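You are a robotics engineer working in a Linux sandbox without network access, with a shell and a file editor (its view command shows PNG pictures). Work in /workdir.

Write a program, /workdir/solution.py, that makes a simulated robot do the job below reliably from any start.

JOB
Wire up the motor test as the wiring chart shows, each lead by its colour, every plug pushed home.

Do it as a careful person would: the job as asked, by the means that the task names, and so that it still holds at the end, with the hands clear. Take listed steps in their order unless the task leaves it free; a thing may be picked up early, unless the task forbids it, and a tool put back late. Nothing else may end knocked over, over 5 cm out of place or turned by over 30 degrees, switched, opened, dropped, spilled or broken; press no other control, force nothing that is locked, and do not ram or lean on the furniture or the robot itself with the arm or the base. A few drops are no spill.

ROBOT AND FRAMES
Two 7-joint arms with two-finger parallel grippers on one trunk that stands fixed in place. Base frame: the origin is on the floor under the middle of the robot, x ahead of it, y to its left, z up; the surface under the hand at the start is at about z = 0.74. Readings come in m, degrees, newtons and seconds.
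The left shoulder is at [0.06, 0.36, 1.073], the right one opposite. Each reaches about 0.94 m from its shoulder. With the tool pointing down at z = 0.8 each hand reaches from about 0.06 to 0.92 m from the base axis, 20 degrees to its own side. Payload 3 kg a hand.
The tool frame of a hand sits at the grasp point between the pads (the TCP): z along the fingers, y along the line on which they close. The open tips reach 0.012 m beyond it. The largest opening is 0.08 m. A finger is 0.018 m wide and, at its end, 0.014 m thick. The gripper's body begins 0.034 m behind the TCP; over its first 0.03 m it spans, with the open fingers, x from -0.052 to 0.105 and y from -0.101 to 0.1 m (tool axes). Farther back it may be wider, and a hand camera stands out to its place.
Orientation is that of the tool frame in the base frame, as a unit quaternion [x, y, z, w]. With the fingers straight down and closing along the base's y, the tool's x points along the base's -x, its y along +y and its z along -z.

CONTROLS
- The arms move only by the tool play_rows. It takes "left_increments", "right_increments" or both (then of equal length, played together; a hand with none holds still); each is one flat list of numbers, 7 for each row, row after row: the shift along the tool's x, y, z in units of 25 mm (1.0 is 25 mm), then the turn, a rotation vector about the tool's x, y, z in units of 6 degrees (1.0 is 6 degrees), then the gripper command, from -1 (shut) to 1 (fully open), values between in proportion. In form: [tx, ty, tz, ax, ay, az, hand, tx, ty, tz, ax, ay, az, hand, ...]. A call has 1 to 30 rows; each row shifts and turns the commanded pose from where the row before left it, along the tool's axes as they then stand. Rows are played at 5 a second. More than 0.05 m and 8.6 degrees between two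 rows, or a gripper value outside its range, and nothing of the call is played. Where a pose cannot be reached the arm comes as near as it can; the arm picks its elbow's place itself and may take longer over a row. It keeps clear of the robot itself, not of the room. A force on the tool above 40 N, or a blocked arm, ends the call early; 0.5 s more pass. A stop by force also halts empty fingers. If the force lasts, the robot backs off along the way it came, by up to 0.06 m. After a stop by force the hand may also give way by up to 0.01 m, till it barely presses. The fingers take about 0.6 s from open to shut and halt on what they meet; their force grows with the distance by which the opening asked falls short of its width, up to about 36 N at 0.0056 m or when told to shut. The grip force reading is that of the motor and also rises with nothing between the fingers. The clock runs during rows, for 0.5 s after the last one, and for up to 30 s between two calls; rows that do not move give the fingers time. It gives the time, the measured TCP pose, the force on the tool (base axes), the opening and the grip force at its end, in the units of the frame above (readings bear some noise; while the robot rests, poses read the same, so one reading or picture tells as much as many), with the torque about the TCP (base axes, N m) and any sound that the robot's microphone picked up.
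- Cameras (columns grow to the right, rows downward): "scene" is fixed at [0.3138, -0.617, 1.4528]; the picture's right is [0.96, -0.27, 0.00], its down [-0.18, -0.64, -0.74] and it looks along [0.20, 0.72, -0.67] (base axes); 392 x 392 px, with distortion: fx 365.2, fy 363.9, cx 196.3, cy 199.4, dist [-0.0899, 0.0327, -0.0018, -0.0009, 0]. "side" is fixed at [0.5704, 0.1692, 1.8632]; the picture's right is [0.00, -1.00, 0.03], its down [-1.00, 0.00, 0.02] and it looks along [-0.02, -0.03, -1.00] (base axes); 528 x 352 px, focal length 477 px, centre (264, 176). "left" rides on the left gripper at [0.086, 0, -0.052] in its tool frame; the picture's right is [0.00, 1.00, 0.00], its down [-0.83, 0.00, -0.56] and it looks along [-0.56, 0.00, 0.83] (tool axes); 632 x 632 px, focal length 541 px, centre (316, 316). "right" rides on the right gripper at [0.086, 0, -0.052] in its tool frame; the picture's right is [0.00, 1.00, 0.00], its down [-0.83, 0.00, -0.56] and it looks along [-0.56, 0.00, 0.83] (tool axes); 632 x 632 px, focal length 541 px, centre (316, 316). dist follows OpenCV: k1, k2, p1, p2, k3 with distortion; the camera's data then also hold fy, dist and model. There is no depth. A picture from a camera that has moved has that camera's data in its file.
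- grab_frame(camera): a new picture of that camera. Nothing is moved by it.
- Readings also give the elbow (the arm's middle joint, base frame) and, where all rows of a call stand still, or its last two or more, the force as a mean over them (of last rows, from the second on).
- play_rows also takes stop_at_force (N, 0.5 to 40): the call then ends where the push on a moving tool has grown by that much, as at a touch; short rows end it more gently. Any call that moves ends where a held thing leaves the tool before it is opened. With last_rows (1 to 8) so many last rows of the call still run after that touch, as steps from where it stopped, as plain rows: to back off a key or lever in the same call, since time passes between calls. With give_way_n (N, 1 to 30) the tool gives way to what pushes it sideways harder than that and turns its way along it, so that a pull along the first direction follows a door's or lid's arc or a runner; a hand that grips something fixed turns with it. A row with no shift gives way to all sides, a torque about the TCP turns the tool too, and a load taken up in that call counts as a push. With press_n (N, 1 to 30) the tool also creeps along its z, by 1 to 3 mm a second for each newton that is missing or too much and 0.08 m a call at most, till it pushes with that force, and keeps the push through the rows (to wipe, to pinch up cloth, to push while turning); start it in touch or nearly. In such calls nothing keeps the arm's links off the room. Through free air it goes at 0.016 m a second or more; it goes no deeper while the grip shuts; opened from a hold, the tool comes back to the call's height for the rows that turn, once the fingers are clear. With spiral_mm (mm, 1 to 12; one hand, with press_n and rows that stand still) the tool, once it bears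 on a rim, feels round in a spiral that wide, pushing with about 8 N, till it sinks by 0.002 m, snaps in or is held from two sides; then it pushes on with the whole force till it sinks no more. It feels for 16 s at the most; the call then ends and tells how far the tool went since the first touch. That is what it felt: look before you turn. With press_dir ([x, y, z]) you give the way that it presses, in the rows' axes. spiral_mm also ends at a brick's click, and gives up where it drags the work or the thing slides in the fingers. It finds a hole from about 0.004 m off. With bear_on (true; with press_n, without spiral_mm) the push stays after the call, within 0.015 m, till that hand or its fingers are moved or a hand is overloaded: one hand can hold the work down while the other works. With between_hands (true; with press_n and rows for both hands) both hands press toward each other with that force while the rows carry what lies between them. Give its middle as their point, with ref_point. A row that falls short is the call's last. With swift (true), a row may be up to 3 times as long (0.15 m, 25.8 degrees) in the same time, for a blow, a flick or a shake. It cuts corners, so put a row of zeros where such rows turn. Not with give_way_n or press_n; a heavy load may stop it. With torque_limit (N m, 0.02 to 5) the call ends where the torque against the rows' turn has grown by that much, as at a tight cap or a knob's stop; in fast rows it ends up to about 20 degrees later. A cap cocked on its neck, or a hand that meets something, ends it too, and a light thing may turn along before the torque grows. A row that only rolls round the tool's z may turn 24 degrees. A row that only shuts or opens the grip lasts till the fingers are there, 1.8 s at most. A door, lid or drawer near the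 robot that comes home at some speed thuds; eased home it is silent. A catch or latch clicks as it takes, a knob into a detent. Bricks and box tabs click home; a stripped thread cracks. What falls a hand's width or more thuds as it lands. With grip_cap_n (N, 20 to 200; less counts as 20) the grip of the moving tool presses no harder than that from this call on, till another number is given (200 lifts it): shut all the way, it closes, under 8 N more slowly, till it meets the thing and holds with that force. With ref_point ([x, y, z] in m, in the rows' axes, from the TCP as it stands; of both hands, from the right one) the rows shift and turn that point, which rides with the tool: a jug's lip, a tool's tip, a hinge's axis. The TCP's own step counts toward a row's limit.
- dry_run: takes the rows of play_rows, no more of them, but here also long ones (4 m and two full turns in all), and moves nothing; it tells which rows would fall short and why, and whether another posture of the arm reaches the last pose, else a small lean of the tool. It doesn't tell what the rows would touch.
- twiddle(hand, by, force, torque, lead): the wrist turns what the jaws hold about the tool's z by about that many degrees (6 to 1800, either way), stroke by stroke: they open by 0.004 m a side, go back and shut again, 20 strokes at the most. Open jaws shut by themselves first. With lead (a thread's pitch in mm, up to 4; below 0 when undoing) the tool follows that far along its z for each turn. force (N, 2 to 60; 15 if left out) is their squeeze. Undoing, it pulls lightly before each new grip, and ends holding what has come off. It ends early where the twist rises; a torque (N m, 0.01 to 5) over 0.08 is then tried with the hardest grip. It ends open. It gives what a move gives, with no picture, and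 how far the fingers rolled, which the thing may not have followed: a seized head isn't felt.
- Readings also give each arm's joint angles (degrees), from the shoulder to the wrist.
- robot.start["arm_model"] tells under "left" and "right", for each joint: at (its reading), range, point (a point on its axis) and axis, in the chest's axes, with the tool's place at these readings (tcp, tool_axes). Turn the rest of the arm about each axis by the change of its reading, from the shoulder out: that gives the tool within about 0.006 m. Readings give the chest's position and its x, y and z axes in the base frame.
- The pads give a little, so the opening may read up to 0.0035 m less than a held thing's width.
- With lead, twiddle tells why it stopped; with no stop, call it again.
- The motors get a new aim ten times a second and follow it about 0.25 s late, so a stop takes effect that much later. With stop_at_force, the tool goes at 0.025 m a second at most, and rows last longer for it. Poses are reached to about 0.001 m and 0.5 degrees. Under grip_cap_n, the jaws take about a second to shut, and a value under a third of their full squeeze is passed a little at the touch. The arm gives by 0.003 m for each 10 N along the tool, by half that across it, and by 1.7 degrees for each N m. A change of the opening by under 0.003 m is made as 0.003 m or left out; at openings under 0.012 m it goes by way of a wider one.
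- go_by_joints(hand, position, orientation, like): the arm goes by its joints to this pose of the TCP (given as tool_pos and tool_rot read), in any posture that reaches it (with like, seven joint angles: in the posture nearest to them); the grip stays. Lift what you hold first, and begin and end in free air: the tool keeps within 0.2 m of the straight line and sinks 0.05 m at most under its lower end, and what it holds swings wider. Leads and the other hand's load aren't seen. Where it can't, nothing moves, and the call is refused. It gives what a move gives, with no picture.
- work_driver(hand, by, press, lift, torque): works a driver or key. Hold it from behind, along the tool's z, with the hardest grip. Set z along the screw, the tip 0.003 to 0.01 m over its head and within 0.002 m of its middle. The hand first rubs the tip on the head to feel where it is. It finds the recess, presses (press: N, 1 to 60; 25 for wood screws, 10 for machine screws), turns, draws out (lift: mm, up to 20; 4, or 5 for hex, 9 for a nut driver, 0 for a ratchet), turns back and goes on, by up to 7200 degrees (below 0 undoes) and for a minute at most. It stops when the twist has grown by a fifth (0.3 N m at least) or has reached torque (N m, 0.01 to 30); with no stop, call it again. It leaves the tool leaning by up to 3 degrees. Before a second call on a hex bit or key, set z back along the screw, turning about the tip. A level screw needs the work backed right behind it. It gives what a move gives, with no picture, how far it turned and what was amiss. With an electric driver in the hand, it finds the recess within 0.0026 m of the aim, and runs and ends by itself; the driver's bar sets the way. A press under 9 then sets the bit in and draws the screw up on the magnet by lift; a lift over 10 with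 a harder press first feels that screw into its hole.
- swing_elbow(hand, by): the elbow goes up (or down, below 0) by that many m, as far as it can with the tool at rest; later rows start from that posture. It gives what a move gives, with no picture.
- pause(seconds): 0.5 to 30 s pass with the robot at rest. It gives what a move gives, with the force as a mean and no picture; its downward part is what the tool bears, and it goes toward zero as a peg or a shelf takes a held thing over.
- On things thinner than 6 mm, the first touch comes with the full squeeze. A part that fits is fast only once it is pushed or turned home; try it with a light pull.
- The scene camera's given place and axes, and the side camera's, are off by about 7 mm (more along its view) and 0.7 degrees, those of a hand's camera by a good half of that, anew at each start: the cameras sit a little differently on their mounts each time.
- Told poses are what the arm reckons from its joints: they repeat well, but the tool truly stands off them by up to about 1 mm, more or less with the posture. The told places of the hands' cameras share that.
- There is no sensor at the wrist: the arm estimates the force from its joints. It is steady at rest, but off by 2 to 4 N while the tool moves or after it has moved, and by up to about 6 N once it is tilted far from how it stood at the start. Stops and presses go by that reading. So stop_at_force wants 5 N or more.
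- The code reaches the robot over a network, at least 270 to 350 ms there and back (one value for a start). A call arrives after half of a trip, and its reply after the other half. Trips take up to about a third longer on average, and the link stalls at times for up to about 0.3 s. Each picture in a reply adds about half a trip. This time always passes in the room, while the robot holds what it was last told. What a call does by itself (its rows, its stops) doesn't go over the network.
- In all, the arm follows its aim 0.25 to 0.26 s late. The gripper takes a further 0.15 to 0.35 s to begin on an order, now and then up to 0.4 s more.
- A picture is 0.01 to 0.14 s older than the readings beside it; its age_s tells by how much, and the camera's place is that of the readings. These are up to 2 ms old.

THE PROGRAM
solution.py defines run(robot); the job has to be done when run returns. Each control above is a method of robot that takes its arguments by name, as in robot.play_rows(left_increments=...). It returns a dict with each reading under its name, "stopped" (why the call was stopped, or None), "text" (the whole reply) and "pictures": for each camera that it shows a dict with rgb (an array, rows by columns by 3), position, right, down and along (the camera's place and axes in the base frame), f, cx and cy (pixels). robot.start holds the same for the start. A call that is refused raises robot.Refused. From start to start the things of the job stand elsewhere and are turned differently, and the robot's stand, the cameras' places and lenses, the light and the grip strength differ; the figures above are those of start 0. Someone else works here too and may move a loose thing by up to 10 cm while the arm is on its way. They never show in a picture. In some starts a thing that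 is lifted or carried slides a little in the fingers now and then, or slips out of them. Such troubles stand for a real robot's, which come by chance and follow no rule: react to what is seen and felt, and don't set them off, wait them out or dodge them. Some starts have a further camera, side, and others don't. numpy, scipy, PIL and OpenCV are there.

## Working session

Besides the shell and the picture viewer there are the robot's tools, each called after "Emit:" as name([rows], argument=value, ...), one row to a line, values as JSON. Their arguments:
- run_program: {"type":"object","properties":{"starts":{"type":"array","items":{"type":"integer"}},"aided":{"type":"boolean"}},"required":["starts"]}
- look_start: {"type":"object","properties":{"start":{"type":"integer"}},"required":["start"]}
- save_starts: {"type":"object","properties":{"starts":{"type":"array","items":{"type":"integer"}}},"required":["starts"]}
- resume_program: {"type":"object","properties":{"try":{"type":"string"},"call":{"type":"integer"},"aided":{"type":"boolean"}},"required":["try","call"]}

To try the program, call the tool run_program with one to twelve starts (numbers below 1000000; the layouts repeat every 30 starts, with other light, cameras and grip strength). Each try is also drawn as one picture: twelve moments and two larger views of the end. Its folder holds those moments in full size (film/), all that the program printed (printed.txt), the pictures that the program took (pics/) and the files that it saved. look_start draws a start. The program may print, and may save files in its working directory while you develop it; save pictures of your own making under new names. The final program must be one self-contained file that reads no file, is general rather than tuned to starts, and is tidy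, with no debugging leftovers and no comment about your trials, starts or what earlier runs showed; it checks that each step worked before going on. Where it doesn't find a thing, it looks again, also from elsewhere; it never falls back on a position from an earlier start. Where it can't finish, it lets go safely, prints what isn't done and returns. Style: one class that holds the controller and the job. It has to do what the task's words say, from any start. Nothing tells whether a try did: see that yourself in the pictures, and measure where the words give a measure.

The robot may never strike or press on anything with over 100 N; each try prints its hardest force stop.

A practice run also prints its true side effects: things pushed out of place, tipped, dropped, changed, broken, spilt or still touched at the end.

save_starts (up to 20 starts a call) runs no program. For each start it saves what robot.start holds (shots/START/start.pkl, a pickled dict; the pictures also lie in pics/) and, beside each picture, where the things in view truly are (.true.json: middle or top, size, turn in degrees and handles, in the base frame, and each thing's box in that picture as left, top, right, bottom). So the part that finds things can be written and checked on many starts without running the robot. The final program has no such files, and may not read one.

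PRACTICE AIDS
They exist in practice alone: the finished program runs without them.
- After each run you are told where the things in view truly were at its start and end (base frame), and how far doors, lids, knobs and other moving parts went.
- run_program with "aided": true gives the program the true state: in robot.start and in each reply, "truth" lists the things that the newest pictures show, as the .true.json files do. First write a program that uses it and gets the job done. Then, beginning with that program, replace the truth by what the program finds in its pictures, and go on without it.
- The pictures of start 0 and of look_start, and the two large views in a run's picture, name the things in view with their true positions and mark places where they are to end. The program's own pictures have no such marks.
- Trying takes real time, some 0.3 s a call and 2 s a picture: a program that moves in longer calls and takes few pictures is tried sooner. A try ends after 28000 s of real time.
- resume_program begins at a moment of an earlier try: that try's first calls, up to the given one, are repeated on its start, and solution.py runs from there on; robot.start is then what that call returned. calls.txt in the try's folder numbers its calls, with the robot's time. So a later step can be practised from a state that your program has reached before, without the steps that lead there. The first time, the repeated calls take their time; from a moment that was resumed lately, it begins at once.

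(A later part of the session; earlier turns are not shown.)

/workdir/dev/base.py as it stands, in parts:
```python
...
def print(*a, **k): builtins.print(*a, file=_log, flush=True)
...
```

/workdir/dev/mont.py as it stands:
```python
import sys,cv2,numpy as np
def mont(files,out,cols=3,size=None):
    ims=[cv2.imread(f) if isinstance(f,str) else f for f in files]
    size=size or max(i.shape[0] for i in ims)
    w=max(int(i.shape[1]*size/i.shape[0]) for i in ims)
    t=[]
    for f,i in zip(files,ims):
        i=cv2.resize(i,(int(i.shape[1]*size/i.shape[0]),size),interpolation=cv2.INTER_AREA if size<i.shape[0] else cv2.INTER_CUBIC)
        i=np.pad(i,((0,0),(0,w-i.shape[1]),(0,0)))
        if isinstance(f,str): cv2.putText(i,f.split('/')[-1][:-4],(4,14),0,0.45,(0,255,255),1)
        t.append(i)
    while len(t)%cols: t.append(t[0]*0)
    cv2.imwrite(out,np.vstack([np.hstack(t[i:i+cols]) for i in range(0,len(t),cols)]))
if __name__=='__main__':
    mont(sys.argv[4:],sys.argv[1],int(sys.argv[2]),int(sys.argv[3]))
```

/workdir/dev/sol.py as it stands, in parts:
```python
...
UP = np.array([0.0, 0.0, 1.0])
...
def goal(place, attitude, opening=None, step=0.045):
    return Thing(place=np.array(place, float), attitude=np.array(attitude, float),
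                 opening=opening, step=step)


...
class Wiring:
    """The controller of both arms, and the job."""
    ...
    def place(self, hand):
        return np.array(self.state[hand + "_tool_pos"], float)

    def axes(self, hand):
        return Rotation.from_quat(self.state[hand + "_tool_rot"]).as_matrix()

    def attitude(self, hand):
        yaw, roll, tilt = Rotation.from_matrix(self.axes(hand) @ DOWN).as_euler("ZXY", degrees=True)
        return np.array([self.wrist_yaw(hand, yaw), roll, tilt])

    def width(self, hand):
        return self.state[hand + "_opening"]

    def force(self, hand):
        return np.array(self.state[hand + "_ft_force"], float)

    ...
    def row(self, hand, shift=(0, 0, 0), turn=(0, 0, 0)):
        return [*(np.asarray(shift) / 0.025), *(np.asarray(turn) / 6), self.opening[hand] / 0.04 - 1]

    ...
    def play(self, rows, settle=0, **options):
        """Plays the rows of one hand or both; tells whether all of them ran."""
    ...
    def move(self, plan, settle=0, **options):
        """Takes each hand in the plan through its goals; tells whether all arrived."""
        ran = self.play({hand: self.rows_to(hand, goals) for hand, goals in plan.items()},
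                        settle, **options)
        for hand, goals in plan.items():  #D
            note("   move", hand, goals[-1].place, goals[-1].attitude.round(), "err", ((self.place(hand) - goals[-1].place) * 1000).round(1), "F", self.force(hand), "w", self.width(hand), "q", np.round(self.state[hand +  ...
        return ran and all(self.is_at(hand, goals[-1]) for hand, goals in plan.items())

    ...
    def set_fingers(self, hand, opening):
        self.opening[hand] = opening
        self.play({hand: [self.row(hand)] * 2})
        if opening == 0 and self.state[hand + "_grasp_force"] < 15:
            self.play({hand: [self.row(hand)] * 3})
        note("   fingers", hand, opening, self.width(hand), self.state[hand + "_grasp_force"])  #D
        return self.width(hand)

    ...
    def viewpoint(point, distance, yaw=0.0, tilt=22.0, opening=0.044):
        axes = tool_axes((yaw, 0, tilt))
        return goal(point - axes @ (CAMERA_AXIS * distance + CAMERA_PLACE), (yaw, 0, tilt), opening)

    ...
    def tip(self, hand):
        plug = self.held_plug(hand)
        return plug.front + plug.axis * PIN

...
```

```bash
cd /workdir && head -c 5500 runs/015_start3/printed.txt; cat runs/015_start3/log.txt | cut -c1-400; tail -22 runs/015_start3/calls.txt | cut -c1-250
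```

```text
start clock 351.7 [ 0.5196 -0.1337  0.8195] [-45.3  -0.1  -8.4] F [-1.8 -8.2 29.9] T [-0.11, 0.12, 0.05] q [ 156.  -32. -132.  132.  -57.   37.  114.] el [0.279, -0.3889, 1.3132] None None
wiggle 4 clock 353.8 [ 0.5213 -0.1356  0.8171] [-45.3  -0.1  -4.2] F [-3.3 -6.7 28.1] T [-0.19, -0.02, 0.01] q [ 153.  -34. -130.  131.  -54.   37.  110.] el [0.284, -0.4031, 1.306] None None
[ 0.5237 -0.1381  0.781 ]
wiggle -8 clock 355.8 [ 0.5201 -0.1349  0.8167] [-45.4   0.2 -11.7] F [ 1.5 -8.6 28.8] T [-0.07, -0.06, -0.06] q [ 160.  -30. -135.  132.  -60.   37.  118.] el [0.277, -0.377, 1.317] None None
[ 0.5259 -0.1406  0.7813]
wiggle -4 clock 356.9 [ 0.5202 -0.135   0.8166] [-45.4   0.1 -11.8] F [ 0.  -7.3 26. ] T [-0.11, -0.02, -0.07] q [ 162.  -29. -138.  132.  -59.   36.  117.] el [0.2739, -0.3699, 1.32] None None
[ 0.526  -0.1408  0.7812]
wiggle -4 clock 357.9 [ 0.5202 -0.135   0.8165] [-45.1  -0.1 -12.4] F [ 0.9 -6.6 23.8] T [0.05, -0.01, -0.04] q [ 163.  -29. -138.  132.  -59.   36.  118.] el [0.2741, -0.369, 1.3201] None None
[ 0.5262 -0.1411  0.7812]
relax clock 359.6 [ 0.5202 -0.1351  0.8165] [-45.2  -0.  -12.2] F [ 3.1 -5.4  5.8] T [0.11, -0.09, -0.01] q [ 162.  -29. -138.  132.  -59.   36.  118.] el [0.2741, -0.369, 1.3201] None None
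open clock 362.1 [ 0.5203 -0.1353  0.8166] [-45.1   0.  -12.1] F [-0.1 -1.1 -0.1] T [0.01, -0.28, -0.11] q [ 162.  -29. -137.  132.  -59.   36.  118.] el [0.2737, -0.3701, 1.32] None None
up clock 364.3 [ 0.5173 -0.1339  0.9975] [-45.1   0.1 -12.4] F [-0.3 -0.9 -1.3] T [0.04, -0.11, -0.05] q [ 137.    8. -108.  134.   -6.   45.   78.] el [0.1001, -0.2899, 1.3899] None None
swing clock 365.5 [ 0.5176 -0.1333  0.9984] [-45.1  -0.  -12.6] F [-1.2 -0.7 -0.5] T [0.15, -0.17, -0.05] q [ 137.    8. -108.  134.   -6.   45.   78.] el [0.1002, -0.2909, 1.39] None None
clock: 365.5
left_tool_pos: [0.4203, 0.4596, 1.0987]
left_tool_rot: [0.558, 0.555, -0.436, 0.436]
left_ft_force: [3.4, -0.2, -0.1]
left_ft_torque: [-0.07, -0.01, -0.07]
left_opening: 0.0262
left_grasp_force: 0.0
left_joint angles: [53.3, -80.4, -81.6, 137.4, -1.2, 78.9, -88.8]
left_elbow: [-0.06, 0.
before clock 365.5 [0.4203 0.4596 1.0987] [-90.2   0.1 -76.2] F [ 3.4 -0.2 -0.1] T [-0.07, -0.01, -0.07] q [ 53. -80. -82. 137.  -1.  79. -89.] el [-0.06, 0.657, 1.138] None None
joints clock 368.8 [0.4203 0.4601 1.1   ] [ 0.1  0.2 -0.1] F [-1.2  0.3 -1.3] T [-0.07, -0.13, 0.02] q [-15. -32.  -0. 146.  -0.  66. -15.] el [-0.036, 0.334, 1.3841] None None
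before clock 368.8 [0.4203 0.4601 1.1   ] [ 0.1  0.2 -0.1] F [-1.2  0.3 -1.3] T [-0.07, -0.13, 0.02] q [-15. -32.  -0. 146.  -0.  66. -15.] el [-0.036, 0.334, 1.3841] None None
joints clock 373.4 [0.3504 0.3004 1.0001] [-190.     0.    -0.1] F [-0.1  1.9  0. ] T [-0.26, 0.0, -0.11] q [  36.  -46.  -26.  167.  -22.   58. -161.] el [-0.0622, 0.492, 1.346] None None
before clock 373.4 [0.3504 0.3004 1.0001] [-190.     0.    -0.1] F [-0.1  1.9  0. ] T [-0.26, 0.0, -0.11] q [  36.  -46.  -26.  167.  -22.   58. -161.] el [-0.0622, 0.492, 1.346] None None
joints clock 378.0 [0.5002 0.2004 1.0009] [-29.9   0.1   0. ] F [-1.5  1.4  0.6] T [-0.18, -0.13, -0.1] q [ 25.  -8.  -5. 139.  -1.  49.  -9.] el [0.0947, 0.3508, 1.3979] None None
before clock 378.0 [ 0.5176 -0.1334  0.9983] [-45.1  -0.  -12.6] F [-0.5 -0.7 -0.3] T [-0.07, -0.28, -0.24] q [ 137.    8. -108.  134.   -6.   45.   78.] el [0.1, -0.29, 1.39] None None
joints clock 383.5 [ 0.4195 -0.46    1.1006] [-0.2  0.1  0.1] F [-1.7  0.2 -2. ] T [0.12, -0.44, -0.25] q [-15. -32.  -0. 146.  -0.  67. -15.] el [-0.0371, -0.334, 1.3839] None None
before clock 383.5 [ 0.4195 -0.46    1.1006] [-0.2  0.1  0.1] F [-1.7  0.2 -2. ] T [0.12, -0.44, -0.25] q [-15. -32.  -0. 146.  -0.  67. -15.] el [-0.0371, -0.334, 1.3839] None None
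joints clock 387.4 [ 0.2997 -0.0299  1.0002] [185.2   0.    0.3] F [ 0.8 -1.5 -0.5] T [0.39, 0.11, -0.07] q [  64.  -19.  -10.  150.   -5.   49. -128.] el [0.0609, -0.39, 1.3981] None None
clock: 387.4
left_tool_pos: [0.5, 0.2005, 1.0008]
left_tool_rot: [0.259, 0.966, 0.001, 0.0]
left_ft_force: [-1.8, 1.4, 2.2]
left_ft_torque: [-0.17, -0.15, -0.03]
left_opening: 0.0262
left_grasp_force: 0.1
left_joint angles: [24.7, -8.3, -4.7, 139.3, -1.1, 48.9, -9.2]
left_elbow: [0.0947, 0.3508, 1.3979]
right_tool_pos: [0.2997, -0.0299, 1.0002]
right_tool_rot: [0.999, 0.045, 0.003, 0.0]
right_ft_force: [0.8, -1.5, -0.5]
right_ft_torque: [0.39, 0.11, -0.07]
right_opening: 0.0243
right_grasp_force: 0.0
right_joint angles: [63.9, -19.1, -9.8, 150.1, -4.6, 48.6, -127.6]
right_elbow: [0.0609, -0.39, 1.3981]
chest position: [0.0002, 0.0, 1.0732]
chest axes: [[1.0, 0.0, -0.0001], [0.0, 1.0, 0.0], [0.0001, 0.0, 1.0]]
down clock 389.2 [ 0.299  -0.0299  0.8005] [184.7   0.1  -0.6] F [ 0.  -1.2  1. ] T [0.11, -0.15, -0.09] q [  62.   13.   -7.  153.    8.   14. -137.] el [0.139, -0.2301, 1.362] None None
turn clock 394.3 [0.3484 0.0242 0.9423] [89.  -0.3 11.9] F [-2.5 -0.9 -0.2] T [-0.15, -0.43, -0.1] q [ 58.   4.  -3. 132.  -8.  54. -28.] el [0.1192, -0.274, 1.3819] None None
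swing clock 395.4 [0.3484 0.0242 0.9423] [89.  -0.3 11.9] F [-2.4 -0.8 -0.1] T [-0.14, -0.4, -0.07] q [ 58.   4.  -3. 132.  -8.  54. -28.] el [0.1192, -0.274, 1.3819] None None
turn2 clock 396.5 [0.3484 0.0242 0.9423] [89.  -0.3 11.9] F [-2.4 -0.9 -0.1] T [-0.12, -0.42, -0.07] q [ 58.   4.  -3. 132.  -8.  54. -28.] el [0.1192, -0.274, 1.3819] None None
over clock 397.6 [0.3484 0.0242 0.9423] [89.  -0.3 11.9] F [-2.5 -1.  -0.2] T [-0.13, -0.42, -0.08] q [ 58.     fingers right 0.024 0.0243 0.1
   move right [ 0.5203 -0.1353  1.    ] [-45.   0. -12.] err [-3.   1.4 -2.5] F [-0.3 -0.9 -1.3] w 0.0243 q [ 137    8 -108  134   -6   45   78]
   move right [ 0.3  -0.03  0.8 ] [185.   0.   0.] err [-1.   0.1  0.5] F [ 0.  -1.2  1. ] w 0.0243 q [  62   13   -7  153    8   14 -137]
   move right [0.44  0.127 1.02 ] [-90.   0.  35.] err [ -91.6 -102.8  -77.7] F [-2.5 -0.9 -0.2] w 0.0243 q [ 58   4  -3 132  -8  54 -28]
   move right [0.44  0.125 1.007] [-90.   0. 125.] err [ -91.6 -100.8  -64.7] F [-2.4 -0.9 -0.1] w 0.0243 q [ 58   4  -3 132  -8  54 -28]
   move right [0.468 0.    0.89 ] [-45.   0.   0.] err [-119.6   24.2   52.3] F [-2.5 -1.  -0.2] w 0.0243 q [ 58   4  -3 132  -8  54 -28]
176 349.2 s play_rows
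177 351.7 s play_rows
178 353.8 s play_rows
179 355.8 s play_rows
180 356.9 s play_rows
181 357.9 s play_rows
182 359.6 s play_rows
183 362.1 s play_rows
184 364.3 s play_rows
185 365.5 s swing_elbow
186 368.8 s go_by_joints
187 373.4 s go_by_joints
188 378.0 s go_by_joints
189 383.5 s go_by_joints
190 387.4 s go_by_joints
191 389.2 s play_rows
192 393.2 s play_rows
193 394.3 s play_rows
194 395.4 s swing_elbow
195 396.5 s play_rows
196 397.6 s play_rows
197 398.8 s swing_elbow
```

```bash
cd /workdir && ls runs/015_start3/film runs/015_start3/pics | head -40; python3 - <<'E'
import cv2,glob
im=cv2.imread('/workdir/runs/015_start3/film.png'); print(im.shape)
E
```

```text
runs/015_start3/film:
00_0s.png
01_22s.png
02_53s.png
03_70s.png
04_98s.png
05_124s.png
06_156s.png
07_186s.png
08_237s.png
09_279s.png
10_347s.png
11_399s.png
(1000, 1280, 3)ls: cannot access 'runs/015_start3/pics': No such file or directory
```

View /workdir/runs/015_start3/film.png

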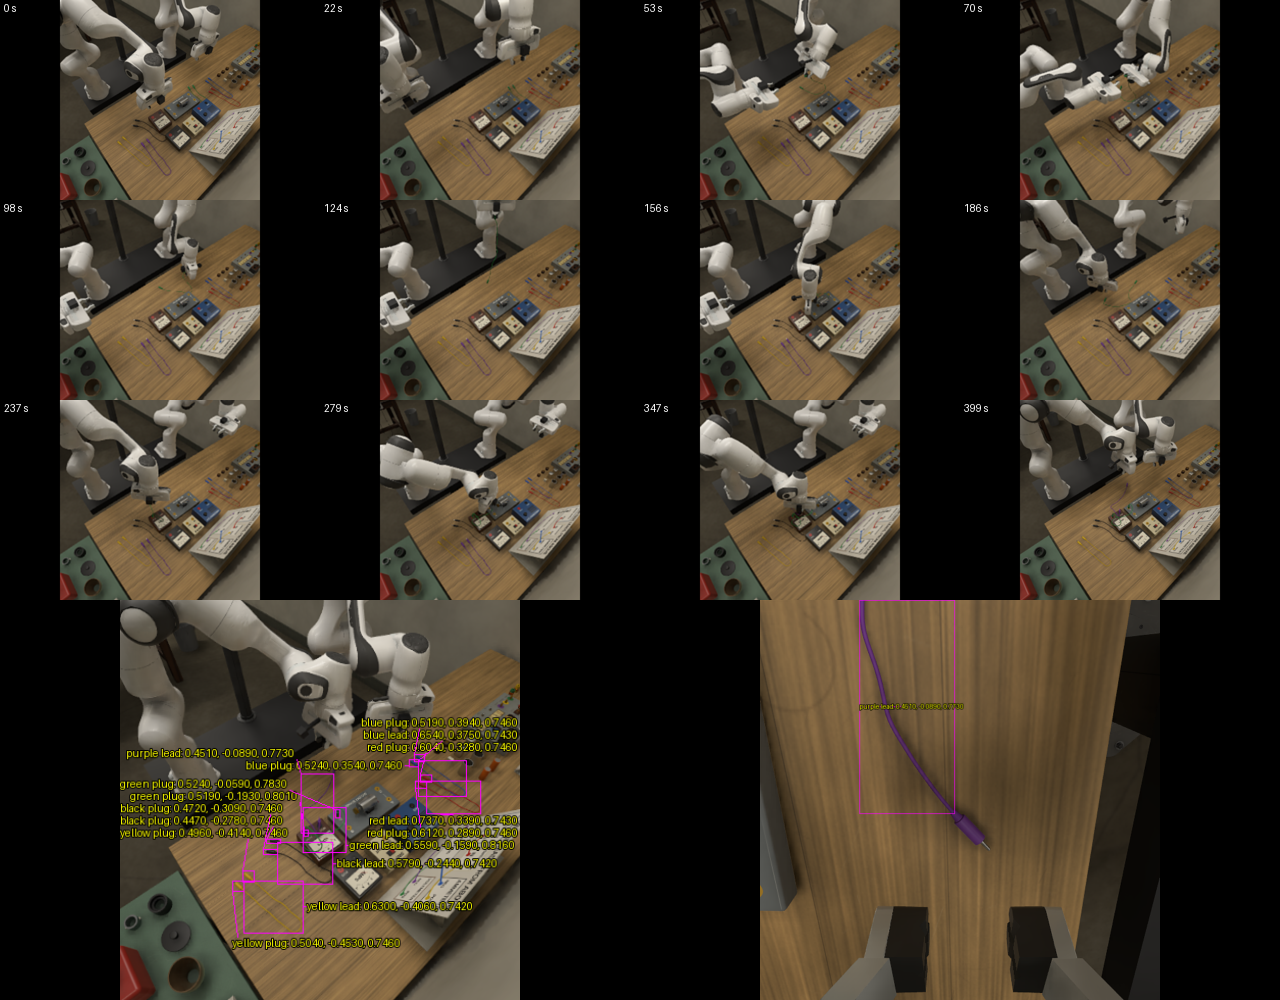

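```bash
cd /workdir && cat dev/sol.py > solution.py && cat >> solution.py <<'E'

def run(robot):
    w=Wiring(robot); h='right'; w.opening[h]=0
    w.held[h]=Thing(colour='purple',front=np.array([-0.0008,0,0.0223]),axis=np.array([0,0,1.]))
    def show(t,h=h):
        s=w.state; print(t,'clock',s.get('clock'),w.place(h),w.attitude(h).round(1),'F',w.force(h),'T',s[h+'_ft_torque'],'w',w.width(h),s.get('heard'),s['stopped'], 'tip',w.tip('right'))
    way=[float(v) for v in -UP@w.axes(h)]
    w.play({h:[w.row(h)]*4},press_n=5,press_dir=way); show('relax')
    robot.grab_frame(camera=h)
    t=w.viewpoint(w.tip(h)+UP*0.02,0.26,-135,-35)
    w.move({'left':[t]}); show('left','left')
    robot.grab_frame(camera='left')
    w.set_fingers(h,0.016); show('open')
    robot.grab_frame(camera=h); robot.grab_frame(camera='left')
    w.move({h:[goal(w.place(h)+[0.002,-0.002,0],(-45,0,0))]}); show('upright')
    w.set_fingers(h,0); show('shut')
    robot.grab_frame(camera=h)
    way=[float(v) for v in -UP@w.axes(h)]
    w.play({h:[w.row(h)]*8},press_n=28,press_dir=way); show('press')
    robot.grab_frame(camera=h); robot.grab_frame(camera='left')
E
```

```text
(no output)
```

Emit:
resume_program(try="014_start3", call=177)

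```text
start 3: the program ran to its end; ended at 368 s after 13 calls; force stops 0; side effects: mt purple lead b is still touched; mt purple lead is still touched; picture: runs/016_start3/film.png
truly, at the start (base frame, m): red lead middle [0.737, 0.339, 0.743]; red plug middle [0.604, 0.328, 0.746], turned -81.0 degrees; red plug middle [0.612, 0.289, 0.746], turned -77.0 degrees; yellow lead middle [0.63, -0.406, 0.742]; yellow plug middle [0.496, -0.414, 0.746], turned -78.0 degrees; yellow plug middle [0.504, -0.453, 0.746], turned -78.0 degrees; blue lead middle [0.654, 0.375, 0.743]; blue plug middle [0.519, 0.394, 0.746], turned -90.0 degrees; blue plug middle [0.524, 0.354, 0.746], turned -88.0 degrees; black lead middle [0.579, -0.244, 0.742]; black plug middle [0.447, -0.278, 0.746], turned -51.0 degrees; black plug middle [0.472, -0.309, 0.746], turned -51.0 degrees; green lead middle [0.614, 0.198, 0.742]; green plug middle [0.491, 0.234, 0.746], turned -109.0 degrees; green plug middle [0.477, 0.195, 0.746], turned -109.0 degrees; purple lead middle [0.739, -0.331, 0.742]
truly, at the end (base frame, m): red lead middle [0.737, 0.339, 0.743]; red plug middle [0.604, 0.328, 0.746], turned -81.0 degrees; red plug middle [0.612, 0.289, 0.746], turned -77.0 degrees; yellow lead middle [0.63, -0.406, 0.742]; yellow plug middle [0.496, -0.414, 0.746], turned -78.0 degrees; yellow plug middle [0.504, -0.453, 0.746], turned -78.0 degrees; blue lead middle [0.654, 0.375, 0.743]; blue plug middle [0.519, 0.394, 0.746], turned -90.0 degrees; blue plug middle [0.524, 0.354, 0.746], turned -88.0 degrees; black lead middle [0.579, -0.244, 0.742]; black plug middle [0.447, -0.278, 0.746], turned -51.0 degrees; black plug middle [0.472, -0.309, 0.746],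 turned -51.0 degrees; green lead middle [0.559, -0.159, 0.816]; green plug middle [0.519, -0.193, 0.801], turned -7.0 degrees; green plug middle [0.524, -0.059, 0.783], turned 21.0 degrees; purple lead middle [0.449, -0.09, 0.771]
relax clock 353.4 [ 0.5196 -0.134   0.8195] [-45.3   0.2  -8. ] F [ 5.3 -2.   5.3] T [0.16, -0.03, 0.1] w 0.011 None None tip [ 0.5238 -0.138   0.7837]
left clock 357.4 [ 0.6247 -0.0374  0.9029] [-134.8    0.1  -35.3] F [ 1.8  0.2 -0.7] T [0.02, 0.15, 0.06] w 0.0441 None None tip [ 0.5237 -0.1382  0.7837]
open clock 360.0 [ 0.5196 -0.1341  0.8195] [-45.3   0.1  -7.9] F [ 1.7 -0.8  0. ] T [0.1, -0.05, 0.06] w 0.016 None None tip [ 0.5237 -0.1382  0.7837]
upright clock 362.3 [ 0.5206 -0.1362  0.8171] [-44.8  -0.   -0.3] F [-0.6  0.6  0.4] T [-0.21, -0.15, 0.0] w 0.016 None None tip [ 0.5213 -0.1369  0.7808]
shut clock 364.0 [ 0.5206 -0.1359  0.8172] [-44.8   0.1  -0.2] F [-0.5  0.8  0.1] T [-0.22, -0.19, -0.01] w 0.011 None None tip [ 0.5213 -0.1365  0.7809]
press clock 367.1 [ 0.5205 -0.1351  0.8097] [-44.8   0.   -0.7] F [-6.3 -5.6 28. ] T [-0.26, -0.11, 0.11] w 0.011 snap None tip [ 0.5214 -0.136   0.7734]
```

```bash
cd /workdir && cat runs/016_start3/printed.txt; ls runs/016_start3/pics; python3 dev/mont.py v/a.png 4 420 runs/016_start3/pics/*.png
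```

```text
relax clock 353.4 [ 0.5196 -0.134   0.8195] [-45.3   0.2  -8. ] F [ 5.3 -2.   5.3] T [0.16, -0.03, 0.1] w 0.011 None None tip [ 0.5238 -0.138   0.7837]
left clock 357.4 [ 0.6247 -0.0374  0.9029] [-134.8    0.1  -35.3] F [ 1.8  0.2 -0.7] T [0.02, 0.15, 0.06] w 0.0441 None None tip [ 0.5237 -0.1382  0.7837]
open clock 360.0 [ 0.5196 -0.1341  0.8195] [-45.3   0.1  -7.9] F [ 1.7 -0.8  0. ] T [0.1, -0.05, 0.06] w 0.016 None None tip [ 0.5237 -0.1382  0.7837]
upright clock 362.3 [ 0.5206 -0.1362  0.8171] [-44.8  -0.   -0.3] F [-0.6  0.6  0.4] T [-0.21, -0.15, 0.0] w 0.016 None None tip [ 0.5213 -0.1369  0.7808]
shut clock 364.0 [ 0.5206 -0.1359  0.8172] [-44.8   0.1  -0.2] F [-0.5  0.8  0.1] T [-0.22, -0.19, -0.01] w 0.011 None None tip [ 0.5213 -0.1365  0.7809]
press clock 367.1 [ 0.5205 -0.1351  0.8097] [-44.8   0.   -0.7] F [-6.3 -5.6 28. ] T [-0.26, -0.11, 0.11] w 0.011 snap None tip [ 0.5214 -0.136   0.7734]
216_right.json
216_right.png
218_left.json
218_left.png
220_right.json
220_right.png
221_left.json
221_left.png
224_right.json
224_right.png
226_right.json
226_right.png
227_left.json
227_left.png
```

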